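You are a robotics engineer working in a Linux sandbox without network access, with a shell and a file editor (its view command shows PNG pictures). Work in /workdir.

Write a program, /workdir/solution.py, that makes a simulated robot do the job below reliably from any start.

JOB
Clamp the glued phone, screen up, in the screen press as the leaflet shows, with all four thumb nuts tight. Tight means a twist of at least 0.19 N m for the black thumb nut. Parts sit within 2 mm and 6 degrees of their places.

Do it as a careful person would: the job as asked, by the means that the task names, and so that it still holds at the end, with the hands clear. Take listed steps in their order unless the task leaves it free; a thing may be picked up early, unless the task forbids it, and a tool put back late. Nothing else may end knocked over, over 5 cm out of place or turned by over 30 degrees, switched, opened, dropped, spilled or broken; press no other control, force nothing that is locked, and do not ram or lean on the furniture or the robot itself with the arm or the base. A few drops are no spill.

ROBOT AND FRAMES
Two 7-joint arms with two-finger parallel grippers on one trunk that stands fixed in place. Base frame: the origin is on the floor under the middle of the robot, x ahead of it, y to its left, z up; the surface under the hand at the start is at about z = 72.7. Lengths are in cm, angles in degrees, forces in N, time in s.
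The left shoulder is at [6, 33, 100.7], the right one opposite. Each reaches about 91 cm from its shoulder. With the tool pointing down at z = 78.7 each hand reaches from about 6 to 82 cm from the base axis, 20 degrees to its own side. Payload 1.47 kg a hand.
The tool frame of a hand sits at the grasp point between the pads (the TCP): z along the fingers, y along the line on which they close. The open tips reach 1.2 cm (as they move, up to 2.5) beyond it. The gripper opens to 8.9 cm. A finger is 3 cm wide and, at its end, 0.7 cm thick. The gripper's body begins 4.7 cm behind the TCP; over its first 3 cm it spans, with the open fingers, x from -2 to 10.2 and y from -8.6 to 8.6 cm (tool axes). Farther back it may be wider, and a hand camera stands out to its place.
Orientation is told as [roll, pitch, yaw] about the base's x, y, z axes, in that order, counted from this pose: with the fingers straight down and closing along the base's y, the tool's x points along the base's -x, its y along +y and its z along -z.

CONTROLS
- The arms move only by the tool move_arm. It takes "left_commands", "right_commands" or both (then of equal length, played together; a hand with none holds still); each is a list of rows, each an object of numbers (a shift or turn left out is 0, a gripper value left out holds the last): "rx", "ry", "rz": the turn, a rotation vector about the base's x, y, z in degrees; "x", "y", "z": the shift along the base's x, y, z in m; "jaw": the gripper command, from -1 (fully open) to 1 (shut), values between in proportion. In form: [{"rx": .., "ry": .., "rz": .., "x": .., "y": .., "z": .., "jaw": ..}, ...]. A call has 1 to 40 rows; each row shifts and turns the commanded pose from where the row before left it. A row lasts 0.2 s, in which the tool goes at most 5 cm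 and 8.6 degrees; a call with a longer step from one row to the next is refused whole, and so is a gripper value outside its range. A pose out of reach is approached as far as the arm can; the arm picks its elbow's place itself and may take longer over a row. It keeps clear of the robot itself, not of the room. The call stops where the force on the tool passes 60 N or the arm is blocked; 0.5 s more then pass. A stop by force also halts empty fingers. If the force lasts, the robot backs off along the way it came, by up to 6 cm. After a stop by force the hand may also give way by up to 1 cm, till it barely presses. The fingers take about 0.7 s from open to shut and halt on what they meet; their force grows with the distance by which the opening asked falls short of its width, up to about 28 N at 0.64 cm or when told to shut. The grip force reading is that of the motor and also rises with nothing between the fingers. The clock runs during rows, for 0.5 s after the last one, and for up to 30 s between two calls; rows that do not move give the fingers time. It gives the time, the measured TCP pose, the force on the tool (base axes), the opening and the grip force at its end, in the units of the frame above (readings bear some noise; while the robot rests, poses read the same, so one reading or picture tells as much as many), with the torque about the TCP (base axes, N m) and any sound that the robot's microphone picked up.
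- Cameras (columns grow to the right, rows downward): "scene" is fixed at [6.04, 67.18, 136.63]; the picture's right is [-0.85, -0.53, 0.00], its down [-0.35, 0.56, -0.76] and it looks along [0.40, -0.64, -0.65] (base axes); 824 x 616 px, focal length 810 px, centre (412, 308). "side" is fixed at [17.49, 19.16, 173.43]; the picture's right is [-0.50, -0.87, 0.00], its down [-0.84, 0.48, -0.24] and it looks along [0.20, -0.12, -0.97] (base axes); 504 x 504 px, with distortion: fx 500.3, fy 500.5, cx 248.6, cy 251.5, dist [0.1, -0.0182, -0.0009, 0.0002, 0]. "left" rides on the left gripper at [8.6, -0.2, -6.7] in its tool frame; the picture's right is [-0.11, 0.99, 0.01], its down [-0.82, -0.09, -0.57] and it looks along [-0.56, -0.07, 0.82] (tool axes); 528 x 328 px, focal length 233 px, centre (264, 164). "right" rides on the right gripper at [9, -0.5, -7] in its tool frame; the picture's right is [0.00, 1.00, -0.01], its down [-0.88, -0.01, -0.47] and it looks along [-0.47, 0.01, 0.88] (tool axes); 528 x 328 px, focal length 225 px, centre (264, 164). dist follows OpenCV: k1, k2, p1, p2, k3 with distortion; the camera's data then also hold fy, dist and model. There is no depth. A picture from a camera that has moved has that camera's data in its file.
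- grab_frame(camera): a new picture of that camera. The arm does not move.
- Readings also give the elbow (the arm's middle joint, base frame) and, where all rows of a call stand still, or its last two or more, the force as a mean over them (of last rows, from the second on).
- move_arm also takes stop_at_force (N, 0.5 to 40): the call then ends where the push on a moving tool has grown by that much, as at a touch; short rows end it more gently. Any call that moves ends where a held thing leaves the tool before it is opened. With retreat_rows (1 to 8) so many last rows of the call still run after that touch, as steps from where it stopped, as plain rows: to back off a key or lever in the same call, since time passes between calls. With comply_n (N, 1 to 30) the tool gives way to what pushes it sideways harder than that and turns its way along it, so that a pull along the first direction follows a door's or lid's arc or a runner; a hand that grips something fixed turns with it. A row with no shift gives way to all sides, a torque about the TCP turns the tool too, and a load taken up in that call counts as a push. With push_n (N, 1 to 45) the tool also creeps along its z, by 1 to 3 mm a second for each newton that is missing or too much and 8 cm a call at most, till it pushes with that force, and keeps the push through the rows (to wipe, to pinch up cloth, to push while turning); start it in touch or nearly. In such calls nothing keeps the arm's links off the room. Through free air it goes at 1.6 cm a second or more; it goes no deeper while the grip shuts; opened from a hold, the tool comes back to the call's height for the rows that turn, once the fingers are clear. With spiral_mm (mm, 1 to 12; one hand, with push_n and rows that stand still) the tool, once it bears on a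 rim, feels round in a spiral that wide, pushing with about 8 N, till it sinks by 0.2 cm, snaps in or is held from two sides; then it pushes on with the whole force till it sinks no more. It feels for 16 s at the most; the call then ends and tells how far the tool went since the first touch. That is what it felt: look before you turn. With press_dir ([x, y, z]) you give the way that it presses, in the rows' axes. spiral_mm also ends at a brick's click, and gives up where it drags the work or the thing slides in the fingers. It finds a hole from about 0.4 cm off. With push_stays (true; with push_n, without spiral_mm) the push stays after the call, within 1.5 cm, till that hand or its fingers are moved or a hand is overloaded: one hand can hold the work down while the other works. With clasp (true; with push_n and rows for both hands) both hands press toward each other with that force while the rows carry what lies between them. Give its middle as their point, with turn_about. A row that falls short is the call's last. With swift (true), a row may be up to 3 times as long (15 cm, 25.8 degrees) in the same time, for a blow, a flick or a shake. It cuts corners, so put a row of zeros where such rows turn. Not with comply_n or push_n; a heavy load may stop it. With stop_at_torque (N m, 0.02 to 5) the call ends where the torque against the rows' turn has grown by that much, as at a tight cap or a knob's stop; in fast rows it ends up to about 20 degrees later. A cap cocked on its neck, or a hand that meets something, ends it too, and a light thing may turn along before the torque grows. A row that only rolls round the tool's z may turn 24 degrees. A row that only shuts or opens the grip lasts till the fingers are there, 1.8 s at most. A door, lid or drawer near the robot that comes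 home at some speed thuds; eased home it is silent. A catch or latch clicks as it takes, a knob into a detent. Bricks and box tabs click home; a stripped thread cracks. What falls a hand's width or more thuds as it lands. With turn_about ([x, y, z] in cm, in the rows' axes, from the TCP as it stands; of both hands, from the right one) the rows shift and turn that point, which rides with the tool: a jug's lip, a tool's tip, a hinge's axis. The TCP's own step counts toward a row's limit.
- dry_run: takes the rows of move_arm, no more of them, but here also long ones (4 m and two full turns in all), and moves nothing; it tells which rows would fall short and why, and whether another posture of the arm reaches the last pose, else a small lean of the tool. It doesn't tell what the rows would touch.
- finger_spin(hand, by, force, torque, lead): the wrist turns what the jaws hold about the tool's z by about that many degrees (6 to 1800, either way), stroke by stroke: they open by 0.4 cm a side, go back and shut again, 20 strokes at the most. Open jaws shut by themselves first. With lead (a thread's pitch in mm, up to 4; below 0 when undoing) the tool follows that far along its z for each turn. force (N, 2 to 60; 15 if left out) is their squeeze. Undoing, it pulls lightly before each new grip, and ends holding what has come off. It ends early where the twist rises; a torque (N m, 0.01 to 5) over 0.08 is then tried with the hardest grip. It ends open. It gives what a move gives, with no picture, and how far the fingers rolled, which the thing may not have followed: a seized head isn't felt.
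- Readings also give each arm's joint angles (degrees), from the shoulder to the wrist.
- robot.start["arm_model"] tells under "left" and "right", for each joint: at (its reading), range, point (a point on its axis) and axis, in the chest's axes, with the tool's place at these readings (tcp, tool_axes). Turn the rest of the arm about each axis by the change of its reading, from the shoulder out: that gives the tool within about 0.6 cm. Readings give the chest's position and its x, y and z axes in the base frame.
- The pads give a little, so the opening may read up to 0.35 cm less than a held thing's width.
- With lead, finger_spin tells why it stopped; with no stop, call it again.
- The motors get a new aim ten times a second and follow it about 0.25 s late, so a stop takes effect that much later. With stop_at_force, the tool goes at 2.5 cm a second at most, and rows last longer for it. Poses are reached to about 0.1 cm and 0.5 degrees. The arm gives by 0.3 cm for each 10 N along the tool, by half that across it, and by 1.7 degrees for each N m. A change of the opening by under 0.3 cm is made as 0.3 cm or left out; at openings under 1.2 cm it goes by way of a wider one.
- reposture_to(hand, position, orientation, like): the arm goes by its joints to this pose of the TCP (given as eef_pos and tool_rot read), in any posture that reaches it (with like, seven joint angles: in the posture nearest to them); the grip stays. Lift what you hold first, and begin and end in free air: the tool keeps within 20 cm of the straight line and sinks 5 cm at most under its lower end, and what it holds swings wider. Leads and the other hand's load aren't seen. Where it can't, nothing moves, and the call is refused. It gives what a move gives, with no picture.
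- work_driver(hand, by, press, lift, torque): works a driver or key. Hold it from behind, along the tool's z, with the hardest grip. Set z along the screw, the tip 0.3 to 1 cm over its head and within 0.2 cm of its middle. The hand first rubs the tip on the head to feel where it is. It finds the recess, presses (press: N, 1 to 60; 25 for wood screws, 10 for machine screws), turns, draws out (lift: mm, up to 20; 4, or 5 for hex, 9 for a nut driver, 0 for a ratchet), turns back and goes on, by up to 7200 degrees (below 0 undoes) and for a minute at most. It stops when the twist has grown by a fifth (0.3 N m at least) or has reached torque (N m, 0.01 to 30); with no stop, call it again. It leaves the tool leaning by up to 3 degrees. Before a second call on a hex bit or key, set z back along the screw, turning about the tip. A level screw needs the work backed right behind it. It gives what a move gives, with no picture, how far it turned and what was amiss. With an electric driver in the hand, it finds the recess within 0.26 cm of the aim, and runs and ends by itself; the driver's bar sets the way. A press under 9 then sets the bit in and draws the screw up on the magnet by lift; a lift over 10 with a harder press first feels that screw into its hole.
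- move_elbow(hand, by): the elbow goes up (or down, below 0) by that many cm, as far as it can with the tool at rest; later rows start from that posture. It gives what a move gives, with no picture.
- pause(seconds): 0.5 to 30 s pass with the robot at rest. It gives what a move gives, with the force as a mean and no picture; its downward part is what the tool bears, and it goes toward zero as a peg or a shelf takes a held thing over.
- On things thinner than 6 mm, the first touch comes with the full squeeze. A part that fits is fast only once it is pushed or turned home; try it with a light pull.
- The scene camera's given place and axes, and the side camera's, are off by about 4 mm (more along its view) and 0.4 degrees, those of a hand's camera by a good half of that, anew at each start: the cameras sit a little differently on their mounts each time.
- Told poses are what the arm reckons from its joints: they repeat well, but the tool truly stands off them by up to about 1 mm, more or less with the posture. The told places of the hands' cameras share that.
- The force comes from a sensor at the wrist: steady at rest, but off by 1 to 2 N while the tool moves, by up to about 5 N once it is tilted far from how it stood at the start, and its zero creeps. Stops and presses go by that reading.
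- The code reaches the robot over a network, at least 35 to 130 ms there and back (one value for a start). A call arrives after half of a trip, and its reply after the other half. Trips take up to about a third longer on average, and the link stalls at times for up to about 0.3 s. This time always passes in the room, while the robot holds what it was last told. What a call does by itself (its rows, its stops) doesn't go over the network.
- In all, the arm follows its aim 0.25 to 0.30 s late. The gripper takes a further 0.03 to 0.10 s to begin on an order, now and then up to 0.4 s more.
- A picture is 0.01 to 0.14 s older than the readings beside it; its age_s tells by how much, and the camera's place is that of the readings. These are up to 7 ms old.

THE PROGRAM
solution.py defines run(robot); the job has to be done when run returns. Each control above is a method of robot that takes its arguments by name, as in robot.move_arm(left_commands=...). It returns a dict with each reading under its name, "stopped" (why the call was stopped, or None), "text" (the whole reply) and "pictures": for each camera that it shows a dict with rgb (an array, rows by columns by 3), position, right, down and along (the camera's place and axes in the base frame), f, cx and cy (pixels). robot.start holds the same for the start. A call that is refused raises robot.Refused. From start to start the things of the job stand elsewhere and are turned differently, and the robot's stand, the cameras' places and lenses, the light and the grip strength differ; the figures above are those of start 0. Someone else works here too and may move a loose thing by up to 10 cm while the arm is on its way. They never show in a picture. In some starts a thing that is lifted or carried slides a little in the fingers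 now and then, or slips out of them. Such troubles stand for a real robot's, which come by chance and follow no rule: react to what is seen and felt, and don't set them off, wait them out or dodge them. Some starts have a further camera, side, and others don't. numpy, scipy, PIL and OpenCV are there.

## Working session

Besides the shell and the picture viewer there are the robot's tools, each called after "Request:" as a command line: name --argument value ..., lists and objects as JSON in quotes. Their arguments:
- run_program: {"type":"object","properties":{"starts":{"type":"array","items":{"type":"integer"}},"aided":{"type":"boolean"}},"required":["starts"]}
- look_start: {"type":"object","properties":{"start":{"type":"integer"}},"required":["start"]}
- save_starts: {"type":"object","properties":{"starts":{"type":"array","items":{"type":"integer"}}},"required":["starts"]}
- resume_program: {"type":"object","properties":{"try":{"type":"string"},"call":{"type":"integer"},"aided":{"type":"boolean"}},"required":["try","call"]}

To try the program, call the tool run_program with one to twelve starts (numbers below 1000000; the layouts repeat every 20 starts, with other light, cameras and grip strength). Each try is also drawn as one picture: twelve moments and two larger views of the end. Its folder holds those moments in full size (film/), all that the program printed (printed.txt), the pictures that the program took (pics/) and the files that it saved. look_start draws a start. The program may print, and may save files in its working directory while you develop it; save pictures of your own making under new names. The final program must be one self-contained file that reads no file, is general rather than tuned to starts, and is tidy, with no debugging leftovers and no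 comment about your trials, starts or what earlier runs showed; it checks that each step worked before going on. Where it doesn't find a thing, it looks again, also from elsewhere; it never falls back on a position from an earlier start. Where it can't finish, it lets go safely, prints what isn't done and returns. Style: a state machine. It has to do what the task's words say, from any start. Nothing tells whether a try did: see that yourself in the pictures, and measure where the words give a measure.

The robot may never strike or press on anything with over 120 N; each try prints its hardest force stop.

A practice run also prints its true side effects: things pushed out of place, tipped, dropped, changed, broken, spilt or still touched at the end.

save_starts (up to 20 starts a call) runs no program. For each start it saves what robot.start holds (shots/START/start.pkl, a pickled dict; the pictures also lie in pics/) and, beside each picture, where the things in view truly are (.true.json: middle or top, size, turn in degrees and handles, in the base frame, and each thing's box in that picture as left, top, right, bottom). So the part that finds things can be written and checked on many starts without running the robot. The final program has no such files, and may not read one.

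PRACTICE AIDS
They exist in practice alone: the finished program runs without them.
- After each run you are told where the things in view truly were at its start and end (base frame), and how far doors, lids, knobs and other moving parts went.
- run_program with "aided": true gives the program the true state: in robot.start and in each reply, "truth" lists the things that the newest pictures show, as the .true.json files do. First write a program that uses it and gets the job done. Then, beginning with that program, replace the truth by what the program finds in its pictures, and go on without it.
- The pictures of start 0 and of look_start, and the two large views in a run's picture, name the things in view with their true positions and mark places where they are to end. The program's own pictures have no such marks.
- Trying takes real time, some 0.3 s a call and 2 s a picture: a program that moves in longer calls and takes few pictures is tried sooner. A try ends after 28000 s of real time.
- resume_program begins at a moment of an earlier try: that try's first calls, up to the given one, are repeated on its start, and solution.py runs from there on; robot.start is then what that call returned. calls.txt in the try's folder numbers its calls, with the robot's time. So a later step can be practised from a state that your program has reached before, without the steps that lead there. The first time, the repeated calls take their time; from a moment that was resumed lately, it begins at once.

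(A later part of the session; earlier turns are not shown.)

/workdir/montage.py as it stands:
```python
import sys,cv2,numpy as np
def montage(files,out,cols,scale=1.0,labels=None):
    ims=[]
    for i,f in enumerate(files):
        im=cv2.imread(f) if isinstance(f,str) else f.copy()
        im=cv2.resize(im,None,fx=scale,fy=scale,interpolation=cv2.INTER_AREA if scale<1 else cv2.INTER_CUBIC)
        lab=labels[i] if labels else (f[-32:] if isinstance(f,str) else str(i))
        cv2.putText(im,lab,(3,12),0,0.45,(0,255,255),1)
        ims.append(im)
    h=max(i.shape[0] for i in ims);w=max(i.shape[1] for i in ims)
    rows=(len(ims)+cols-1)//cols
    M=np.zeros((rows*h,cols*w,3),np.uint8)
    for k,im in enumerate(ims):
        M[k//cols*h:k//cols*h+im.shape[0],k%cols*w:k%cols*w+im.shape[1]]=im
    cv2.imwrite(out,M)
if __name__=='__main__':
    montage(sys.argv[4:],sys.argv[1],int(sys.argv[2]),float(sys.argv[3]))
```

```bash
cd /workdir && cat src/p5_arm.py src/p6_plan.py
```

```text
# ---------------------------------------------------------------- arms

DOWN = np.diag([-1.0, 1.0, -1.0, 1.0])  # the tool at roll, pitch and yaw 0
FULL_OPEN = 8.88
GIVE = 0.015  # cm by which the arm gives across the tool, for each newton


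class Setback(Exception):
    """A step did not go as meant."""


def tool_pose(position, yaw, lean=0.0):
    """At yaw 180 the camera is on the far side of the hand; leaning raises it."""
    return level(position, yaw) @ DOWN @ turned(Y * lean)


def tool_yaw(pose):
    return heading(pose[:3, 1]) - 90


def rows_for(poses):
    """Rows of move_arm that lead from the first of these poses through the others."""
    return [dict(zip(("x", "y", "z", "rx", "ry", "rz"),
                     np.r_[(place_of(b) - place_of(a)) / 100, turn_between(a, b)].tolist()))
            for a, b in zip(poses, poses[1:])]


def jaw_row(width):
    return dict(jaw=float(np.clip(1 - 2 * width / FULL_OPEN, -1, 1)))


class Arm:
    def __init__(self, robot, name):
        self.robot, self.name = robot, name
        self.side = 1 if name == "left" else -1
        self.shoulder = np.array([6.0, 33.0 * self.side, 100.7])
        self.home = tool_pose([38, 44 * self.side, 106], 180)
        self.readings = robot.start
        self.mount_error = np.eye(4)

    def read(self, key):
        return np.array(self.readings[f"{self.name}_{key}"], float)

    @property
    def pose(self):
        pose = shifted(self.read("eef_pos"))
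        pose[:3, :3] = Rotation.from_euler("xyz", self.read("tool_rot"), degrees=True).as_matrix()
        return pose @ DOWN

    @property
    def width(self):
        return float(self.read("width"))

    def twist_about(self, point):
        """The torque on the tool about an upright axis through the point, in N m."""
        lever = (place_of(self.pose) - point) / 100
        return self.read("ft_torque")[2] + np.cross(lever, self.read("force"))[2]

    def posture(self, pose):
        """With the elbow up: the reach to spare, the wrist's bend and its twist from the middle."""
        axis = pose[:3, 2]
        wrist = place_of(pose) - 24.7 * axis - self.shoulder
        forearm = wrist
        for _ in range(3):
            joint = wrist - 7.6 * unit(forearm - axis * (forearm @ axis))
            span, out = np.linalg.norm(joint), unit(joint)
            droop = np.arccos(min((span ** 2 + 35.2 ** 2 - 29.8 ** 2) / (70.4 * span), 1)) + 0.22
            forearm = np.cos(droop) * out - np.sin(droop) * unit(Z - out * out[2])
        return min(63.8 - span, span - 18), angle_between(forearm, axis), heading(forearm @ pose[:3, :3])

    def between(self, start, goal, step=3.5, turn=7.5):
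        """Poses along a straight way that turns the hand the way its last joint can."""
        spin = wrap(tool_yaw(goal) - tool_yaw(start))
        swing = turn_between(start, turned(-Z * spin) @ goal)
        way, origin = place_of(goal) - place_of(start), place_of(start)

        def poses(spin, count):
            return [shifted(way * s) @ turned(Z * spin * s, origin) @ turned(swing * s, origin)
                    @ start for s in np.linspace(0, 1, count + 1)]

        def worst_twist(spin):
            return np.abs(np.unwrap([self.posture(p)[2] for p in poses(spin, 10)], period=360)).max()

        if abs(spin) > 15 or np.linalg.norm(way) > 15:
            spin = min(spin, spin - 360 * np.sign(spin), key=worst_twist)
        steps = max(np.linalg.norm(way) / step, (abs(spin) + np.linalg.norm(swing)) / turn)
        return poses(spin, int(steps) + 1)[1:]

    def call(self, control, **arguments):
        """Use a control; gives why it was stopped, or None."""
        self.readings = getattr(self.robot, control)(**arguments)
        return self.readings["stopped"]

    def play(self, rows, **options):
        for first in range(0, len(rows), 40):
            stopped = self.call("move_arm", **{f"{self.name}_commands": rows[first:first + 40]},
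                                **options)
            if stopped:
                return stopped
        return None

    def follow(self, poses, width=None, **options):
        """Go through the poses and come to rest; gives why it was stopped, or None."""
        rows = rows_for([self.pose] + poses) + [{}, {}]
        if width is not None:
            rows[0].update(jaw_row(width))
        return self.play(rows, **options)

    def go(self, goal, width=None, step=3.5, **options):
        return self.follow(self.between(self.pose, goal, step), width, **options)

    def feel(self, goal, force=5.0, step=0.12, **options):
        """Go slowly toward the goal; tells whether something was met."""
        return bool(self.go(goal, step=step, stop_at_force=force, **options))

    def shift(self, way, step=0.6):
        return self.go(shifted(way) @ self.pose, step=step)

    def bear_down(self, force, seconds, **options):
        """Creep straight down till the tool pushes with this force, and keep pushing."""
        return self.play([{}] * round(5 * seconds), push_n=force, press_dir=[0, 0, -1], **options)

    def set_width(self, width):
        self.play([jaw_row(width)])

    def can_follow(self, poses):
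        picks = np.unique(np.linspace(0, len(poses) - 1, 40).round().astype(int))
        rows = rows_for([self.pose] + [poses[i] for i in picks])
        try:
            reply = self.robot.dry_run(**{f"{self.name}_commands": rows})
        except self.robot.Refused:
            return False
        if "every row" not in reply["text"]: log("dry", reply["text"][:300])  #DBG
        return f"{self.name} hand would fall short" not in reply

    def picture(self):
        return self.robot.grab_frame(camera=self.name)["pictures"][self.name]

    def view_of(self, picture, pose, width):
        view = View(picture, camera_pose(picture) @ self.mount_error)
        view.covers.append((finger_shape(width), pose, 0.02))
        return view

    def look(self):
        return self.view_of(self.picture(), self.pose, self.width)

    def calibrate(self, shots):
        """Find how the camera truly sits from the fingers in its (picture, pose, width) shots."""
        mounts = [inverse(pose) @ camera_pose(picture) for picture, pose, _ in shots]
        views = [View(picture, mount) for (picture, _, _), mount in zip(shots, mounts)]
        mount = mounts[0]
        fingers = fit([finger_outline(width) for _, _, width in shots], np.eye(4), views,
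                      (0.15, 0.15, 0.3), 0.2, axes=mount[:3, :3], pivot=place_of(mount),
                      slack=0.1, noise=0.8)
        if fingers.score > 0.6:
            self.mount_error = inverse(fingers.pose @ mount) @ mount
        log("mount", self.name, place_of(self.mount_error), turn_between(np.eye(4), self.mount_error), fingers.score)  #DBG

    def unwind(self):
        """From anywhere in free air, take the usual posture at the resting place."""
        turn = Rotation.from_matrix((self.home @ DOWN)[:3, :3]).as_euler("xyz", degrees=True)
        self.call("reposture_to", hand=self.name, position=place_of(self.home).tolist(),
                  orientation=turn.tolist(), like=[-20, -35, 0, 135, 0, 75, -20])


# ---------------------------------------------------------------- planning

WIDTHS = dict(dowel=0.75, mould=5.6, phone=5.56, pad=5.4, sleeve=1.7, plate=1.42, washer=2.09,
              nut=2.8)
# Heights of the fingers' lowest corner above a part's underside, the better first.
TIP_HEIGHTS = dict(dowel=(1.1, 1.6), mould=(-0.04,), phone=(0.05, 0.3), pad=(-0.02, 0.15),
                   sleeve=(0.3, 1.0), plate=(1.1,), washer=(-0.15, -0.04), nut=(0.3, 0.85))
PLAY = 1.2  # by so much the fingers open wider than a part
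RELAY_COST = 8.0
NOTCH = 7.5  # the turn from one pose of a stroke to the next


@dataclass(eq=False)
class Grip:
    tool: np.ndarray  # the tool's pose in the part's frame
    cost: float
    overhang: float  # how far the fingers reach below the upright part

    @property
    def upright(self):
        """Whether it is a grip from above on the standing part."""
        return self.tool[2, 2] < -0.8


@dataclass
class Move:
    """A part's way from where it lies to its seat, or to a place from where it gets there."""
    part: Part
    cost: float = 0.0
    arm: Arm = None
    grip: Grip = None
    pick: np.ndarray = None  # poses of the tool
    place: np.ndarray = None
    seat: int = None

    @property
    def goal(self):
        return self.place @ inverse(self.grip.tool)


def lying(kind, scale):
    """The pose of a dowel or sleeve on its side, along x, in the frame of the spot under it."""
    return (shifted(Z * WIDTHS[kind] * scale / 2) @ turned(Y * 90)
            @ shifted(-Z * HEIGHTS[kind] * scale / 2))


def grips_for(kind, scale):
    tip = tip_reach(WIDTHS[kind] * scale) + SKIN
    top = part_shape(kind).cloud[:, 2].max() * scale

    def by_corner(x, height, lean):
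        return tool_pose([x, 0, height], 180, lean) @ shifted([1.5 if lean >= 0 else -1.5, 0, -tip])

    tools = []
    for lean, (rank, low) in itertools.product((0, 10, 20, 30), enumerate(TIP_HEIGHTS[kind])):
        slope = max(np.tan(np.radians(lean)), 0.01)
        tool = by_corner(-min(1.5, 0.4 * (top - low) / slope), low, lean)
        for along in (0,) if kind in ROUND else (1.2,) if kind == "pad" else (0, -1.2, 1.2):
            tools.append((shifted(X * along) @ tool, lean / 15 + rank + abs(along)))
    if kind == "phone":
        tools += [(turned(Z * 180) @ tool, cost) for tool, cost in tools]
    if kind in ("dowel", "sleeve"):
        # Taken with the hand leaning back, a lying part stands once the hand leans far forward.
        end = (2.2 if kind == "dowel" else 1.75) - top / 2
        for x, lean in ((end, -28), (-1.5, 0), (-0.6, 15), (-0.2, 30)):
            tools.append((inverse(lying(kind, scale)) @ by_corner(x, 0, lean), 2 + abs(lean) / 10))
    corners = [[-1.5, 0, tip], [1.5, 0, tip]]
    return [Grip(tool, cost, max(0, -carry(tool, corners)[:, 2].min())) for tool, cost in tools]


def symmetries(kind):
    spins = [turned(Z * a) for a in range(0, 360, 15 if kind in ROUND else 180)]
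    if kind in ("dowel", "sleeve"):
        spins += [turned(X * 180, Z * HEIGHTS[kind] / 2) @ spin for spin in spins]
    return spins[:1] if kind == "phone" else spins


def gap_to(boxes, points):
    """The least distance from boxes to points that are given in the boxes' frame."""
    outside = np.maximum(np.abs(points[:, None] - boxes[:, :3]) - boxes[:, 3:], 0)
    return np.sqrt((outside ** 2).sum(2).min(initial=100.0))


def corners_of(boxes):
    return (boxes[:, None, :3] + boxes[:, None, 3:] * lattice(*[(-1, 1)] * 3)).reshape(-1, 3)


def cheapest(ways):
    """The way, given as (cost, ...), that costs least."""
    cost, *way = min(ways, key=lambda way: way[0], default=[np.inf])
    if cost == np.inf:
        raise Setback("a place on the press is out of reach")
    return way


class Planner:
    """Chooses hand and grip so that the hand reaches, and stays clear of, everything."""

    def __init__(self, bench, arms, kind):
        self.bench, self.arms, self.kind = bench, arms, kind
        self.grips = grips_for(kind, bench.scale)
        self.width = WIDTHS[kind] * bench.scale

    def crowding(self, tool, obstacles, shut=False):
        """What it costs that things are near the hand in this pose; infinite if they touch it."""
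        fingers = (finger_boxes(0) if shut else finger_boxes(self.width, PLAY)) + [0, 0, SKIN, 0, 0, 0]
        tips, body = carry(tool, corners_of(fingers)), carry(tool, corners_of(HAND_BOXES))
        local = carry(inverse(tool), obstacles)
        near = (obstacles[:, 2] > tips[:, 2].min() + 0.08) & (np.abs(local[:, 0]) < 3)
        room = min(gap_to(fingers, local[near]),
                   gap_to(HAND_BOXES, local[obstacles[:, 2] > body[:, 2].min() - 1.5]) - 0.3)
        points = np.vstack([tips + 0.1 * Z, body - 0.4 * Z])
        if room < 0.05 or (points[:, 2] < self.bench.ground(points)).any():
            return np.inf
        return 4 * max(0, 0.8 - room)

    def holds(self, pose, but=None, guided=False):
        """For each (arm, grip) that can hold a part in this pose: the cost and the tool's pose.

        A part that is guided may be let go a little above the pose.
        """
        obstacles = self.bench.obstacles(but)
        obstacles = obstacles[np.linalg.norm((obstacles - place_of(pose))[:, :2], axis=1) < 24]
        found = {}
        for grip, spin in itertools.product(self.grips, symmetries(self.kind)):
            tool = shifted(Z * grip.overhang * guided) @ pose @ spin @ grip.tool
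            if abs(tool[2, 1]) > 0.25 or tool[2, 2] > -0.4 or tool[2, 0] < -0.52:
                continue
            costs = {arm: self.strain(arm, tool) for arm in self.arms}
            if min(costs.values()) < np.inf:
                crowding = self.crowding(tool, obstacles)
                for arm, cost in costs.items():
                    if cost + crowding < found.get((arm, grip), (np.inf,))[0]:
                        found[arm, grip] = cost + crowding, tool
        return found

    @staticmethod
    def strain(arm, tool):
        spare, bend, twist = arm.posture(tool)
        across = -arm.side * tool[1, 3]
        if spare < 0.5 or not 12 < bend < 115 or abs(twist) > 166 or across > 26:
            return np.inf
        return ((twist / 130) ** 2 + max(0, abs(twist) - 145) / 8 + max(0, 4 - spare) / 3
                + max(0, 25 - bend) / 8 + max(0, across - 5) / 10)

    def touch(self, point, busy):
        """The best arm and tool pose to put shut fingertips on a point."""
        obstacles, ways = self.bench.obstacles(), []
        obstacles = obstacles[obstacles[:, 2] > point[2] + 0.2]
        for arm, yaw, lean in itertools.product(self.arms, range(60, 301, 20), (0, 10, 20, 30)):
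            tool = tool_pose(point, yaw, lean) @ shifted([min(lean / 14, 1.4), 0, -tip_reach(0) - SKIN])
            tool[2, 3] += (1.5 - min(lean / 14, 1.4)) * np.sin(np.radians(lean))
            cost = self.strain(arm, tool) + lean / 15 + (arm is not busy)
            ways.append((cost + self.crowding(tool, obstacles, True), arm, tool))
        return cheapest(ways)

    def pinches(self, dowel, busy):
        """The best arm, and two of its poses, to pinch a fitted dowel from two directions."""
        obstacles, ways = self.bench.obstacles(dowel), []
        tools = [(grip.cost, dowel.pose @ turned(Z * angle) @ grip.tool)
                 for grip in self.grips if grip.upright for angle in range(0, 360, 15)]
        for arm in self.arms:
            rated = [(cost + self.strain(arm, tool), tool) for cost, tool in tools]
            rated = [(cost + self.crowding(tool, obstacles), tool) for cost, tool in rated if cost < np.inf]
            ways += [(a[0] + b[0] + 12 * abs(a[1][:, 1] @ b[1][:, 1]) + (arm is not busy), arm, a[1], b[1])
                     for a, b in itertools.combinations(rated, 2)]
        return cheapest(ways)

    def strokes(self, nut, busy):
        """Ways to turn a nut on its stud, the best first: (arm, clockwise poses of the tool)."""
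        obstacles, ways = self.bench.obstacles(nut), []
        for arm, grip in itertools.product(self.arms, self.grips[::len(TIP_HEIGHTS["nut"])]):
            tools = [nut.pose @ turned(-Z * angle) @ grip.tool for angle in np.arange(0, 360, NOTCH)]
            first = np.argmax([arm.posture(tool)[2] for tool in tools])
            for free, run in itertools.groupby(tools[first:] + tools[:first], key=lambda tool: (
                    self.strain(arm, tool) < 4.5 and arm.posture(tool)[0] > 1.2
                    and self.crowding(tool, obstacles) < 0.5)):
                run = list(run)
                if free and len(run) > 5:
                    upright = run[0][2, 2] < -0.999
                    ways.append((len(run) * (1 + upright) * (1 + 0.2 * (arm is busy)), arm, run))
        return [way[1:] for way in sorted(ways, key=lambda way: -way[0])]

    def goals(self):
        """For each (arm, grip): the cost, the tool's pose and the number of the best free seat."""
        found = {}
        for number in self.bench.free_seats(self.kind):
            for key, (cost, tool) in self.holds(self.bench.seat(self.kind, number), guided=True).items():
                if cost < found.get(key, (np.inf,))[0]:
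                    found[key] = cost, tool, number
        return found

    def spots(self, part):
        """Poses in which a part can be set down, to be taken anew."""
        bench, kind = self.bench, self.kind
        places = [(x, y) for x in (-5.5, -8.0, -14.5) for y in (-32, -25, -19, -13, 0, 13, 19, 25)]
        places += [riser[:2] for riser in RISERS]
        rests = [turned(Z * a) for a in range(0, 360 if kind == "phone" else 180, 45)]
        if kind in ("dowel", "sleeve") and tilt_of(part.pose) > 45:
            places = [(0, 0), (-11, 0), (-6.5, 13), (-6.5, 22), (-3.5, -26)] + places[-4:]
            rests = [rest @ lying(kind, bench.scale) for rest in rests]
            if kind == "dowel":  # by a rim, since the fingers that stand it up reach below it
                for side in (-1, 1):
                    yield bench.on_press(0.7 - PRESS[2], 2.3 * side, 0)
                    yield bench.on_press(0, side * (PRESS[3] - 0.7), 0)
                    for x in (-10, -6, 2):
                        yield bench.at(x, TRAY[1] + side * (TRAY[3] - 0.7), TRAY_TOP)
        elif kind in ROUND:
            rests = rests[:1]
        obstacles, cloud = bench.obstacles(part), bench.shapes[kind].cloud
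        box = np.r_[bench.shapes[kind].middle, np.ptp(cloud, axis=0) / 2 + 1.5 * Z][None]
        for (x, y), rest in itertools.product(places, rests):
            pose = bench.at(x, y, 0)
            pose[2, 3] = floor = bench.ground(place_of(pose)[None])[0]
            higher = obstacles[obstacles[:, 2] > floor + 0.05]
            if gap_to(box, carry(inverse(pose @ rest), higher)) > 0.7:
                yield pose @ rest

    def moves(self, part, relays=0):
        """The first moves of the ways that bring a part to a seat with so many stops."""
        goals = self.goals()
        stops = [self.holds(spot, part) for spot in self.spots(part)] if relays else []
        for _ in range(relays):
            onward, goals = goals, {}
            for holds in stops:
                rest = min((cost + key[1].cost + onward[key][0] for key, (cost, _) in holds.items()
                            if key in onward), default=np.inf)
                for key, (cost, tool) in holds.items():
                    if cost + rest + RELAY_COST < goals.get(key, (np.inf,))[0]:
                        goals[key] = cost + rest + RELAY_COST, tool, None
        return [Move(part, cost + grip.cost + goals[arm, grip][0], arm, grip, tool, *goals[arm, grip][1:])
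                for (arm, grip), (cost, tool) in self.holds(part.pose, part).items()
                if (arm, grip) in goals]
```

```bash
cd /workdir && cat src/p4_bench.py; sed -n 296,308p src/p7_job.py; cat build.sh ed.py sm.sh lg.sh; cat src/dbg.py 2>/dev/null || cat dbg.py
```

```text
# ---------------------------------------------------------------- the bench

ORDER = dict(dowel=2, mould=1, phone=1, pad=1, sleeve=4, plate=1, washer=4, nut=4)
ROUND = ("dowel", "sleeve", "washer", "nut")
SOFT = ("mould", "pad")
SURE = 0.5  # the quality of a match from which on a part counts as seen
CELL = 0.2  # of the charts in which parts are sought
# The patch of colour by which a part is noticed: half sizes (or radius, 0), and its heights.
PATCHES = dict(mould=(7.9, 2.8, [0.4]), phone=(4.83, 2.5, [0.76]), pad=(7.9, 2.7, [0.5]),
               nut=(0.6, 0, [1.45, 2.0]), plate=(2.86, 0.71, [1.9, 2.6]),
               sleeve=(0.85, 0, [0.9]), washer=(1.05, 0, [0.3]), dowel=(0.45, 0, [0.4, 1.8]))
LOOKALIKES = dict(pad=["phone"], plate=["phone", "pad", "nut"], nut=["phone", "pad"],
                  washer=["phone"], dowel=["nut", "sleeve"])


@dataclass(eq=False)
class Part:
    kind: str
    pose: np.ndarray
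    quality: float = 1.0
    seat: int = None  # which of its kind's seats it has
    run: float = 0.0  # of a nut: how far it has been turned down its thread
    snug: bool = False  # and whether it has been tightened


class Bench:
    """What is known of the kit, the leaflet and the parts."""

    def __init__(self, kit, scale):
        self.leaflet = self.table = None
        self.gauged = False  # whether its height has been felt
        self.loose, self.fitted = [], []
        self.kit = self.base = kit  # the poses of the tray and of the press that stands on it
        self.set_scale(scale)

    def set_scale(self, scale):
        self.scale = scale
        self.press = press_shape().scaled(scale)
        self.tray = tray_shape().add(holders_shape()).scaled(scale)
        self.shapes = {kind: part_shape(kind).scaled(scale) for kind in ORDER}

    def move_press(self, pose):
        self.base = level([*pose[:2, 3], self.base[2, 3]], yaw_of(pose))
        for part in self.fitted:
            part.pose = self.seat(part.kind, part.seat)

    @classmethod
    def find(cls, views):
        """The bench, if the pictures show the tray with the press on it."""
        cell = 0.5
        xs, ys = np.arange(10, 100, cell), np.arange(-80, 70, cell)
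        grid = lattice(xs, ys, [TABLE_GUESS + 0.8]).reshape(len(xs), len(ys), 3)
        green, yellow = chart_of(views, "table", grid), chart_of(views, "dowel", grid)
        layers = list(itertools.product(range(-30, 31, 2), (0.97, 1.0, 1.03)))
        scores = np.array([0.5 * stands_out(yellow, LABEL, yaw, 1.5, cell / size)
                           - stands_out(green, TRAY, yaw, 2.0, cell / size)
                           for yaw, size in layers])
        for layer, row, column in peaks(scores, 0.1, 5, 6):
            yaw, size = layers[layer]
            guess = level(grid[row, column] - Z * TRAY_TOP, yaw)
            both = tray_shape().add(press_shape())
            kit = fit(both.scaled(size), guess, views, (0.7, 0.9, 0.7), (0, 0, 1.2),
                      stretch=0.015, slack=0.7)
            size *= kit.scale
            kit = fit(both.scaled(size), kit.pose, views, 0.3, (0, 0, 0.4), stretch=0.01, slack=0.7)
            size *= kit.scale
            press = fit(press_shape().scaled(size), kit.pose, views, 0.05, 0.1, slack=0.7)
            if min(press.score, kit.score) > 0.6:
                return cls(kit.pose, size)
        return None

    def find_press(self, views):
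        """Follow the press, should it have been pushed on its tray."""
        for reach in (0, 10):
            ways = lattice(spread(-reach, reach, 2.5), spread(-reach, reach, 2.5), [0])
            best = max((fit(self.press, shifted(way) @ self.base, views, (0.7, 0.7, 0),
                            (0, 0, 2 + reach / 2), slack=0.7) for way in ways), key=lambda f: f.score)
            log("again", place_of(best.pose) - place_of(self.base), turn_between(self.base, best.pose)[2], best.score, reach)  #DBG
            if best.score > 0.55:
                if distance(best.pose, self.base) + abs(turn_between(self.base, best.pose)[2]) / 4 > 0.5:
                    self.move_press(best.pose)
                return

    def at(self, x, y, z):
        """The pose of a place on the tray, given at scale 1."""
        return self.kit @ shifted(self.scale * np.array([x, y, z]))

    def on_press(self, x, y, z):
        return self.base @ shifted(self.scale * np.array([x, y, z]))

    def seat(self, kind, number):
        """The pose in which a part is to end."""
        below = dict(phone=["mould"], pad=["mould", "phone"], plate=["sleeve"],
                     washer=["sleeve", "plate"], nut=["sleeve", "plate", "washer"])
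        height = sum(HEIGHTS[other] for other in below.get(kind, ()))
        if kind == "dowel":
            return self.on_press(*HOLES[number], -HOLE_DEPTH)
        return self.on_press(*(STUDS[number] if kind in ROUND else (0, 0)), height)

    def entry(self, kind):
        """The height of a part's underside where it first meets what guides it to its seat."""
        dowels = HEIGHTS["dowel"] - HOLE_DEPTH
        return self.at(0, 0, dict(dowel=0, mould=dowels, phone=0.76, pad=dowels).get(kind, STUD_TOP))[2, 3]

    def free_seats(self, kind):
        taken = [part.seat for part in self.fitted if part.kind == kind]
        return [number for number in range(ORDER[kind]) if number not in taken]

    @property
    def due(self):
        """The kind of part that the leaflet calls for next."""
        return next((kind for kind in ORDER if self.free_seats(kind)), None)

    def seat_of(self, part):
        """The number of the free seat in or on which a round part stands, else None."""
        for number in self.free_seats(part.kind) if part.kind in ROUND and tilt_of(part.pose) < 10 else ():
            way = place_of(part.pose) - place_of(self.seat(part.kind, number))
            if np.linalg.norm(way[:2]) < 0.4 and way[2] < dict(dowel=1.0, nut=1.2).get(part.kind, 0.3):
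                return number
        return None

    def obstacles(self, but=None):
        clouds = [self.cloud(part) for part in self.fitted + self.loose if part is not but]
        return np.vstack([carry(self.kit, self.tray.cloud), carry(self.base, self.press.cloud),
                          self.leaflet] + clouds)

    def middle(self, part):
        return carry(part.pose, Z * HEIGHTS[part.kind] * self.scale / 2)

    def cloud(self, part):
        return carry(part.pose, self.shapes[part.kind].cloud)

    def balance(self, view):
        """Tell a picture the colour that the bare tray has in it."""
        x, y, hx, hy = TRAY
        spots = lattice(spread(x - hx + 1, x + hx - 1, 1), spread(y - hy + 1, y + hy - 1, 1),
                        [TRAY_TOP])
        spots = spots[(spots[:, 0] < -10) | (np.abs(spots[:, 1] + 8) < 1) | (spots[:, 1] < -26)
                      | (np.abs(spots[:, 1] - 8) < 1) | (spots[:, 0] > 10)]
        colours = view.colours(carry(self.kit, spots * self.scale))
        if len(colours) > 30:
            view.grey = np.median(colours, axis=0)
        return view

    def ground(self, points, parts=(), least=1.5):
        """The height at these points of the faces that are at least twice so wide."""
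        height = np.full(len(points), self.at(0, 0, TABLE_TOP)[2, 3])
        things = [(self.tray, self.kit), (self.press, self.base)]
        for shape, pose in things + [(self.shapes[p.kind], p.pose) for p in parts]:
            local = carry(inverse(pose), points)[:, :2]
            for solid in shape.solids[shape.solids[:, 3:5].min(1) > least]:
                over = (np.abs(local - solid[:2]) < solid[3:5]).all(1)
                height[over] = np.maximum(height[over], pose[2, 3] + solid[2] + solid[5])
        return height

    def find_leaflet(self, views):
        guesses = [self.at(x, y, TABLE_TOP + 0.4) @ turned(Z * yaw)
                   for x in (15, 19) for y in spread(-15, 15, 6) for yaw in (-14, -7, 0, 7, 14)]
        card = leaflet_shape()
        fits = [fit(card, guess, views, (1.2, 1.8, 0), (0, 0, 2.2), stretch=0.03,
                    pivot=place_of(guess), slack=0.7) for guess in guesses]
        best = max(fits, key=lambda f: f.score * np.sqrt(f.length))
        self.leaflet = carry(best.pose, card.cloud * best.scale)
        return best.score > 0.6

    def patch(self, part):
        """Points that outline the part's patch of colour."""
        hx, hy, _ = PATCHES[part.kind]
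        cloud = self.shapes[part.kind].cloud
        if part.kind in ("phone", "plate"):
            heights = [HEIGHTS[part.kind], cloud[:, 2].max() / self.scale]
            cloud = lattice([-hx, hx], [-hy, hy], heights) * self.scale
        return carry(part.pose, cloud)

    def settled(self, kind, pose):
        """The pose put exactly on what is under it; None where it rests on something unknown."""
        cloud = self.shapes[kind].cloud
        if tilt_of(pose) < (4.0 if kind in ROUND else 1.5):
            pose = level(place_of(pose), yaw_of(pose))
        points = carry(pose, np.vstack([cloud, [0, 0, 0]]))
        gap = (points[:, 2] - self.ground(points, self.fitted, 0.6 if kind == "washer" else 1.5)).min()
        return shifted(-Z * gap) @ pose if abs(gap) < 0.35 else None

    def measure(self, part, views, doubt=1.0):
        """The part as it lies in the pictures, from a guess that is about right."""
        kind, shape = part.kind, self.shapes[part.kind]
        lying = tilt_of(part.pose) > 45
        rise = 0.08 if kind in ("dowel", "sleeve") else 0.3
        tilt = dict(nut=4.0, plate=2.0, washer=1.0, dowel=0.0, sleeve=0.0).get(kind, 1.0)
        yaw = 10.0 if lying else 0.0 if kind in ROUND else 4.0
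        found = fit(shape, part.pose, views, (0.2 * doubt, 0.2 * doubt, rise),
                    (tilt, tilt, yaw * doubt), kind, slack=0.5)
        rest = self.settled(kind, found.pose)
        if rest is not None:
            found = fit(shape, rest, views, (0.12, 0.12, 0), (0, 0, yaw / 8), kind, stretch=0.01, slack=0.5)
        part = Part(kind, found.pose)
        colour = overlap(views, kind, self.patch(part))
        outline = max(found.score, colour) if kind in ("dowel", "sleeve") else found.score  # they gleam
        part.quality = outline ** 2 * min(colour / 0.7, 1)
        part.detail = (found.score, colour)  #DBG
        return part

    def blind(self, kind, views):
        """The views without the known things that look like this kind."""
        x, y, hx, hy = LABEL
        outlines = [self.leaflet] + [self.cloud(p) for p in self.loose
                                     if p.kind in LOOKALIKES.get(kind, ())]
        if kind in ("dowel", "washer"):
            corners = lattice([x - hx, x + hx], [y - hy, y + hy], [TRAY_TOP])
            outlines.append(carry(self.kit, corners * self.scale))
        return [view.without(outlines) for view in views]

    def area(self):
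        """A grid of points on the table all round the kit."""
        xs, ys = np.arange(-36, 28, CELL), np.arange(-56, 56, CELL)
        return carry(self.at(0, 0, TABLE_TOP), lattice(xs, ys, [0])).reshape(len(xs), len(ys), 3)

    def find_table(self, views):
        """Note over which points of the area the table lies."""
        green = (chart_of(views, "table", self.area()) > 0.5).astype(np.uint8)
        green = cv2.morphologyEx(green, cv2.MORPH_OPEN, np.ones((9, 9)))
        hull = cv2.convexHull(cv2.findNonZero(green))
        self.table = cv2.fillConvexPoly(green, hull, 1)

    def search(self, kind, views):
        """The parts of a kind that the pictures show, the surest first."""
        hx, hy, heights = PATCHES[kind]
        views, grid = self.blind(kind, views), self.area()
        points = grid.reshape(-1, 3)
        points[:, 2] = self.ground(points, self.fitted + self.loose * (kind in ROUND))
        if kind == "washer":
            for peg in (place_of(self.at(x, y, RISER_TOP)) for x, y in WASHER_PEGS):
                points[np.linalg.norm((points - peg)[:, :2], axis=1) < 2, 2] = peg[2]
        sign = -1 if kind == "nut" else 1  # a nut is noticed by its bright middle
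        charts = [sign * chart_of(views, kind, grid + Z * height) for height in heights]
        layers = list(itertools.product(charts, [0] if kind in ROUND else range(0, 180, 10)))
        scores = np.array([stands_out(chart, (0, 0, hx, hy), yaw, 0.7, CELL / self.scale)
                           for chart, yaw in layers]) * cv2.dilate(self.table, np.ones((15, 15)))
        parts = []
        for layer, row, column in peaks(scores, 0.25, 9, ORDER[kind] + 8):
            rest = level(grid[row, column], yaw_of(self.kit) + layers[layer][1])
            guesses = [Part(kind, rest)]
            if kind == "phone":
                guesses = [Part(kind, rest @ turned(Z * a) @ shifted(X * 0.2)) for a in (0, 180)]
            elif kind in ("dowel", "sleeve"):
                radius, _, length = self.shapes[kind].cloud.max(0)
                lying = shifted(Z * radius) @ turned(Y * 90) @ shifted(-Z * length / 2)
                guesses.append(max((Part(kind, rest @ turned(Z * a) @ shifted(X * b) @ lying)
                                    for a in range(0, 180, 20) for b in (-0.6, 0, 0.6)),
                                   key=lambda p: overlap(views, kind, self.patch(p))))
            parts.append(max((self.measure(g, views) for g in guesses), key=lambda p: p.quality))
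            parts[-1].peak = scores[layer, row, column]  #DBG
        for number in self.free_seats(kind) if kind == self.due and kind in ROUND else ():
            seat = shifted(Z * THREAD * (kind == "nut")) @ self.seat(kind, number)
            parts += [self.measure(Part(kind, shifted(Z * up) @ seat), views) for up in (0, 0.4)]
        found = []
        for part in sorted(parts, key=lambda p: -p.quality):
            if part.quality > SURE and all(np.linalg.norm(self.middle(part) - self.middle(p)) > 1.5 for p in found):
                found.append(part)
        return found

    def take_stock(self, views):
        """Find all the parts that are still loose."""
        self.loose = []
        for kind in PATCHES:
            wanted = len(self.free_seats(kind))
            if wanted:
                alike = (kind, "dowel") if kind == self.due else ROUND
                fitted = [self.middle(part) for part in self.fitted if part.kind in alike]
                found = [part for part in self.search(kind, views) if all(
                    np.linalg.norm((self.middle(part) - other)[:2]) > 1.2 for other in fitted)]
                self.loose += found[:wanted]
                log("stock", kind, *[f"{self.middle(p)} t{tilt_of(p.pose):.0f} q{p.quality:.2f}" for p in found])  #DBG



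    def survey(self):
        """Calibrate the cameras, and find the kit, the leaflet and the table."""
        for arm in self.arms:
            way = place_of(arm.home) - 7 * arm.side * Y - place_of(arm.pose)
            arm.follow([shifted(way * s) @ arm.pose for s in spread(0, 1, 4 / (1 + np.linalg.norm(way)))[1:]])
        for arm in self.arms:
            arm.unwind()
        views = []
        for arm in self.arms:
            shots = []
            for x, y, lean, width in ((56, 26, 25, FULL_OPEN), (58, 8, 30, 1.2), (50, 2, 15, 4.0), (46, 16, 10, 6.5)):
                arm.go(tool_pose([x, y * arm.side, 103], 180, lean), width)
#!/bin/bash
# [R=checkpoint] build.sh [extra.py] : debug build
cd /workdir
cat src/p1*.py dbg.py src/p[2-9]*.py $1 > solution.py
if [ -n "$R" ]; then sed -i "s#^RESUME = None#RESUME = '/workdir/$(ls $R | tail -1)'#" solution.py; fi
python -m py_compile solution.py
import glob
def path(n): return glob.glob(f'/workdir/src/p{n}*.py')[0]
def sub(n,*pairs):
    p=path(n);s=open(p).read()
    for a,b in zip(pairs[::2],pairs[1::2]):
        assert s.count(a)==1,(s.count(a),a);s=s.replace(a,b)
    open(p,'w').write(s)
def span(n,a,b,new):
    p=path(n);s=open(p).read();assert s.count(a)==1,(s.count(a),a);i=s.index(a);j=s.index(b,i+1) if b else len(s)
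    open(p,'w').write(s[:i]+new+s[j:])
#!/bin/bash
# summary of the last (or given) batch
n=${1:-$(ls /workdir/runs | tail -1 | cut -c1-3)}
for d in /workdir/runs/${n}_*; do echo "== $(basename $d) $(grep STATE $d/log.txt | sed -n '1p;$p' | tr '\n' ' ')"; grep "SETBACK\|SLID\|dry" $d/log.txt | cut -c1-150; done
#!/bin/bash
d=${1:-$(ls /workdir/runs | tail -1)}
grep -v "STATE\|the force on the tool changed" /workdir/runs/$d/log.txt | sed 's/; the commanded pose.*//; s/  */ /g; s/\[ /[/g; s/ \]/]/g' | cut -c1-190
import pickle, time, os
np.set_printoptions(precision=2, suppress=True, linewidth=250)
CALLS = [0]
def log(*a):
    with open("log.txt", "a") as f:
        print(f"[{CALLS[0]}]", *[round(float(x), 3) if isinstance(x, (float, np.floating)) else x for x in a], file=f)
class Counted:
    def __init__(s, r):
        s.r, s.start, s.Refused, s.last = r, r.start, r.Refused, r.start
    def __getattr__(s, n):
        if n.startswith('__'): raise AttributeError(n)
        def f(**k):
            CALLS[0] += 1
            o = getattr(s.r, n)(**k)
            if n == "grab_frame":
                pickle.dump(dict(o, last={k: v for k, v in s.last.items() if k != "pictures"}), open(f"v{CALLS[0]:04d}.pkl", "wb"))
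            elif n != "dry_run":
                s.last = o
                if o["stopped"]: log("  stop:", o["stopped"][:170])
            return o
        return f
RESUME = None
def checkpoint(job, state):
    r = job.robot
    for o in [job] + job.arms: o.robot = None
    for a in job.arms: a.readings = {k: v for k, v in a.readings.items() if k != "pictures"}
    class P(pickle.Pickler):
        def persistent_id(s, o):
            return o.__name__ if isinstance(o, type) and globals().get(o.__name__) is o else None
    P(open(f"c{CALLS[0]:04d}_{state.name}.pkl", "wb")).dump((job, state.name, CALLS[0]))
    for o in [job] + job.arms: o.robot = r
def unpickle(f):
    class U(pickle.Unpickler):
        def persistent_load(s, n): return globals()[n]
    return U(open(f, "rb")).load()
def restore(robot):
    job, state, CALLS[0] = unpickle(RESUME)
    for o in [job] + job.arms: o.robot = robot
    for a in job.arms: a.readings = robot.start if "left_eef_pos" in robot.start else a.readings
    return job, State[state]
def resume(robot):
    job, state = restore(robot)
    job.run(state)
def resume(robot):
    job, state = restore(robot)
    job.bench.set_scale(job.bench.scale); vars(job.bench).setdefault('base', job.bench.kit)
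    for k, v in vars(Job(robot)).items(): vars(job).setdefault(k, v)
    job.run(state)
```

```bash
cd /workdir && cat dev.py last.py t20.py; ls runs | tail -15; ls runs/034_start7 | head -30
```

```text
import glob,pickle,json,os,sys,time
exec(''.join(open(f).read() for f in sorted(glob.glob('/workdir/src/p*.py'))))
exec(open('/workdir/dbg.py').read())
from montage import montage
np.set_printoptions(precision=2,suppress=True,linewidth=200)
def overlay(view,items,size=None,pad=12,k=2):
    P=[]
    for shape,pose in items:
        e=shape.edges_from((inverse(pose)@view.pose)[:3,3],view.focal);p=carry(pose,e[:,:3]);P.append(view.project(p[view.sees(p)]))
    im=np.clip(view.image[...,::-1],0,255).astype(np.uint8);lo=np.zeros(2)
    if size and len(P[0]):
        lo=np.maximum(P[0].min(0)-pad,0).astype(int);hi=(P[0].max(0)+pad).astype(int);im=im[lo[1]:hi[1],lo[0]:hi[0]]
    if size: k=size/max(im.shape)
    im=cv2.resize(im,None,fx=k,fy=k,interpolation=cv2.INTER_CUBIC)
    for j,uv in enumerate(P):
        for q in (uv-lo+.5)*k: cv2.circle(im,(int(q[0]),int(q[1])),1 if k>3 else 0,[(0,255,255),(255,0,255),(0,255,0)][j%3],-1)
    return im
DOWN_=np.diag([-1.,1.,-1.,1.])
def toolpose(rd,h):
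    p=shifted(rd[h+'_eef_pos']);p[:3,:3]=Rotation.from_euler('xyz',rd[h+'_tool_rot'],degrees=True).as_matrix();return p@DOWN_
def load(pattern):
    out=[]
    for f in sorted(glob.glob(pattern)):
        d=pickle.load(open(f,'rb'));(h,p),=d['pictures'].items();out.append((h,p,d['last']))
    return out
def calib(D):
    M=inverse(toolpose(D[0][2],D[0][0]))@camera_pose(D[0][1])
    F=fit([finger_outline(rd[h+'_width']) for h,p,rd in D],np.eye(4),[View(p,M) for h,p,rd in D],(0.15,0.15,0.3),0.15,axes=M[:3,:3],pivot=place_of(M),slack=0.1,noise=1.0)
    return inverse(M)@inverse(F.pose)@M
def mkviews(D,E):
    V=[]
    for h,p,rd in D:
        v=View(p,camera_pose(p)@E);v.covers.append((finger_shape(rd[h+'_width']),toolpose(rd,h),0.15));V.append(v)
    return V
def survey(s):
    V=[]
    for c in 'lr':
        D=load(f'runs/006_start{s}/{c}?.pkl');V+=mkviews(D,calib(D))
    return V
NAMES={'brass dowel':'dowel','blue mould':'mould','glued phone':'phone','foam pad':'pad','clear pressure plate':'plate','red stop sleeve':'sleeve','white washer':'washer','black thumb nut':'nut'}
def truth(s):
    T={}
    for f in glob.glob(f'shots/{s}/pics/*.true.json'):
        for t in json.load(open(f))['things']:
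            if t['name'] in NAMES: T[tuple(t['centre'])]=t
    return list(T.values())
def bench(s):
    V=survey(s);kit,sc=pickle.load(open(f'tmp/kit{s}.pkl','rb'))
    kit[2,3]={1:74.6,5:72.9,8:74.42,9:72.92,10:73.2,13:74.27}[s]+1.335*sc-.15
    k=fit(tray_shape().add(press_shape()).scaled(sc),kit,V,(.2,.2,0),(0,0,.3),stretch=.01,slack=1.)
    B=Bench(k.pose,sc*k.scale)
    for v in V: B.balance(v)
    return B,V
def log(*a): print(*a)
def ckpt(run,call):
    f=[f for f in sorted(glob.glob(f'runs/{run}/c[0-9]*.pkl')) if int(os.path.basename(f)[1:5])<=call][-1]
    return unpickle(f)[0]
def viewat(job,run,call):
    (h,p,rd),=load(f'runs/{run}/v{call:04d}.pkl');a=job.arms[h=='right'];a.readings=rd;job.arm=a
    return job.bench.balance(a.view_of(p,a.pose,a.width))
def zoom(v,items,centre,half=30,k=8):
    u=np.clip(v.project(np.array([centre]))[0].round().astype(int),half,v.size-half);im=cv2.resize(v.image[u[1]-half:u[1]+half,u[0]-half:u[0]+half,::-1].astype(np.uint8),None,fx=k,fy=k,interpolation=cv2.INTER_CUBIC)
    for j,(S,P) in enumerate(items):
        e=carry(P,S.edges_from((inverse(P)@v.pose)[:3,3],v.focal)[:,:3])
        for w in (v.project(e[v.sees(e)])-u+half+.5)*k: cv2.circle(im,(int(w[0]),int(w[1])),1,[(0,255,255),(255,0,255),(0,255,0)][j%3],-1)
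    return im
import sys,glob,pickle,cv2
from montage import montage
d=sys.argv[1];F=sorted(glob.glob(f'runs/{d}/v*.pkl'))
if len(sys.argv)>3 or int(sys.argv[2])>0: F=[f for f in F if str(int(f[-8:-4])) in sys.argv[2:]]
else: F=F[int(sys.argv[2]):]
montage([list(pickle.load(open(f,'rb'))['pictures'].values())[0]['rgb'][...,::-1] for f in F],'tmp/m.png',2 if len(F)<5 else 3,1.4 if len(F)<3 else 1.0,[f[-8:-4] for f in F])
# plans for the lying parts
from dev import *
for r,c,k in (('032_start9',256,'sleeve'),('032_start13',431,'sleeve'),('032_start8',83,'dowel')):
    job=ckpt(r,c);B=job.bench;B.set_scale(B.scale);P=Planner(B,job.arms,k)
    p=[p for p in B.loose if p.kind==k and tilt_of(p.pose)>45][0];print(r,B.middle(p),heading(p.pose[:3,2]))
    for n in range(3):
        t=time.time();M=sorted(P.moves(p,n),key=lambda m:m.cost);print(n,len(M),round(time.time()-t,1))
        for m in M[:3]: print('   ',m.arm.name,round(m.cost,1),np.array([tool_yaw(m.pick)%360,np.degrees(np.arcsin(m.pick[2,0])),tool_yaw(m.place)%360,np.degrees(np.arcsin(m.place[2,0]))]).round(),place_of(inverse(B.kit)@m.goal),round(tilt_of(m.goal)),m.seat)
        if M: break
for r in ('032_start1','032_start8'):
  job=ckpt(r,60);B=job.bench
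  for n in (0,1):
    t=time.time();a,*T=Planner(B,job.arms,'dowel').pinches(Part('dowel',B.seat('dowel',n)),job.arm);print(a.name,[(round(tool_yaw(t)%360),round(np.degrees(np.arcsin(t[2,0]))),round(t[2,3]-B.kit[2,3],1)) for t in T],time.time()-t)
032_start8
032_start9
033_start6
034_start1
034_start10
034_start12
034_start13
034_start14
034_start16
034_start19
034_start4
034_start5
034_start7
034_start8
034_start9
c0000_SURVEY.pkl
c0022_GAUGE.pkl
c0032_SEARCH.pkl
c0049_CHOOSE.pkl
c0050_PICK.pkl
c0058_INSERT.pkl
c0077_PRESS_HOME.pkl
c0086_STRAIGHTEN.pkl
c0101_CHECK.pkl
c0101_CHOOSE.pkl
c0103_PICK.pkl
c0111_INSERT.pkl
c0112_RECOVER.pkl
c0114_SEARCH.pkl
c0131_CHOOSE.pkl
c0131_RECOVER.pkl
c0133_SEARCH.pkl
c0150_CHOOSE.pkl
c0150_RECOVER.pkl
c0152_SEARCH.pkl
c0169_CHOOSE.pkl
c0169_FINISH.pkl
calls.txt
film
film.png
log.txt
pics
printed.txt
solution.py
v0006.pkl
```

```bash
cd /workdir && cp -r src src_bak3 && ./lg.sh 034_start7 | sed -n '20,75p'
```

```text
[60] held [-0.02 -0.02 -0.01] [-0.04 -0.07 0.] 0.955 [-0.1 -0.01 0.08] [-0.14 0.13 0.02] 0.953
[60] press [0.09 0.15 0.] [0.01 0.07 0.48] 0.952 924
[63] held [-0. -0.03 0.] [0.08 -0.02 0.] 0.959 [-0.06 -0.03 0.08] [0.14 0.64 0.01] 0.949
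[63] press [-0.03 -0.01 0.] [-0.11 -0.04 0.02] 0.793 582
[72] first [-0.02 0.03 0.8] [-0.45 -0.21 0.] depth 0.895 [-0.4 -1.4 3.3] 136.4
[73] entry [0. 0.07 0.72] [-0.5 -0.3 0.] depth 0.895 [-1.5 -3. 8.8] 139.4
[75] spiral [0.11 -0.44 0.31] [0.06 -0.94 -0.] depth 0.895 [6.2 -2.5 8.9] 156.3
[81] touch right [-0.08 0.04 0.39] -120.0 0.0
[86] touch right [-0.01 -0.09 0.05] -120.0 0.0
[89] press [0.22 -0.52 0.] [-0.1 -0.12 1.64] 0.928 694
[91] pinch -161 0.76 [0.4 -1.1 0.5]
[96] press [-0.12 0.07 0.] [0.13 0.01 0.08] 0.927 1095
[98] pinch -71 0.76 [-1. -0.5 0.4]
[103] MOVE dowel left 4.3 relays 0 [30.4 26.47 75.72] yaw/lean [302. 10. 124. 10.] seat 0
[105] seen [-0.38 0.08 0.] 0.0 [0.94 0.81] [-0. 0. 0.] 0.888
[107] seen [-0.01 -0.02 0.] 0.0 [0.88 0.72] [-0.01 -0.01 0.] 0.729
[109] down [-0.04 0. 0.07]
[110] grip 0.006 28.3 [-0.2 0.7 0.3]
[112] stop: stopped in row 28 (left hand): the held thing left the tool
[112] short [49.61 4.47 86.18] [49.76 4.43 86.25] [-0.33 0.13 -0.18] [-16.6 18.3 50.2 123.2 -17. 36.9 -11.6]
[112] SETBACK stopped in row 28 (left hand): the held thing left the tool
[131] again [0.04 -0.1 0.] -0.192 0.891 0
[131] stock mould [44.83 15.07 75.42] t0 q0.72
[131] stock phone [42.17 25.28 75.57] t0 q0.92
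[131] stock pad [42.71 33.59 75.7] t7 q0.60
[131] stock nut [54.71 -12.03 75.13] t0 q0.93 [41.56 -6.62 75.13] t0 q0.92 [49.13 -5.94 75.13] t0 q0.79 [30.7 -30.36 75.13] t0 q0.76
[131] stock plate [45.3 -27.46 74.79] t0 q0.75
[131] stock sleeve [53.48 22.36 75.34] t0 q0.96 [28.8 28.72 75.34] t0 q0.79 [23.98 21.13 74.58] t0 q0.79
[131] stock washer [35.52 -7.18 75.38] t0 q0.85 [35.8 -13.2 75.38] t0 q0.77 [36.02 -19.25 75.38] t0 q0.75 [36.32 -25.34 75.38] t0 q0.57
[131] stock dowel [49.47 5.05 77.06] t0 q0.78
[131] SETBACK no dowel is within reach 
[150] again [-0.12 -0.08 0.] -0.266 0.803 0
[150] stock mould [44.8 14.96 75.53] t2 q0.62
[150] stock phone [42.07 25.2 75.57] t0 q0.76
[150] stock pad [42.72 33.98 75.47] t0 q0.80
[150] stock nut [49.11 -5.96 75.13] t0 q0.97 [41.5 -6.59 75.13] t0 q0.96 [54.7 -12.05 75.13] t0 q0.90 [30.74 -30.43 75.13] t0 q0.86
[150] stock plate
[150] stock sleeve [53.45 22.32 75.34] t0 q0.93 [28.74 28.6 75.34] t0 q0.82 [31.42 39.52 74.58] t0 q0.74 [23.93 21.11 74.58] t0 q0.70
[150] stock washer [35.74 -13.14 75.38] t0 q0.72 [35.49 -7.13 75.38] t0 q0.70 [35.94 -19.16 75.38] t0 q0.63 [36.26 -25.3 75.38] t0 q0.62
[150] stock dowel [49.43 5.03 77.06] t0 q0.85
[150] SETBACK no dowel is within reach 
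[169] again [-0.01 -0.11 0.] -0.197 0.879 0
[169] stock mould [44.85 15.11 75.55] t2 q0.66
[169] stock phone [42.1 25.25 75.57] t0 q0.89
[169] stock pad [42.7 33.78 75.72] t7 q0.76
[169] stock nut [41.53 -6.61 75.13] t0 q0.95 [54.71 -12.04 75.13] t0 q0.92 [49.12 -5.95 75.13] t0 q0.87 [30.76 -30.47 75.13] t0 q0.74
[169] stock plate [45.26 -27.45 74.79] t0 q0.79
[169] stock sleeve [53.49 22.34 75.34] t0 q0.92 [28.77 28.65 75.34] t0 q0.77 [23.94 21.14 74.58] t0 q0.68 [31.4 39.69 74.58] t0 q0.67
[169] stock washer [35.78 -13.17 75.38] t0 q0.82 [35.52 -7.18 75.38] t0 q0.74 [35.98 -19.23 75.38] t0 q0.73 [36.29 -25.33 75.38] t0 q0.56
[169] stock dowel [49.46 5.04 77.06] t0 q0.86
[169] SETBACK no dowel is within reach 
```

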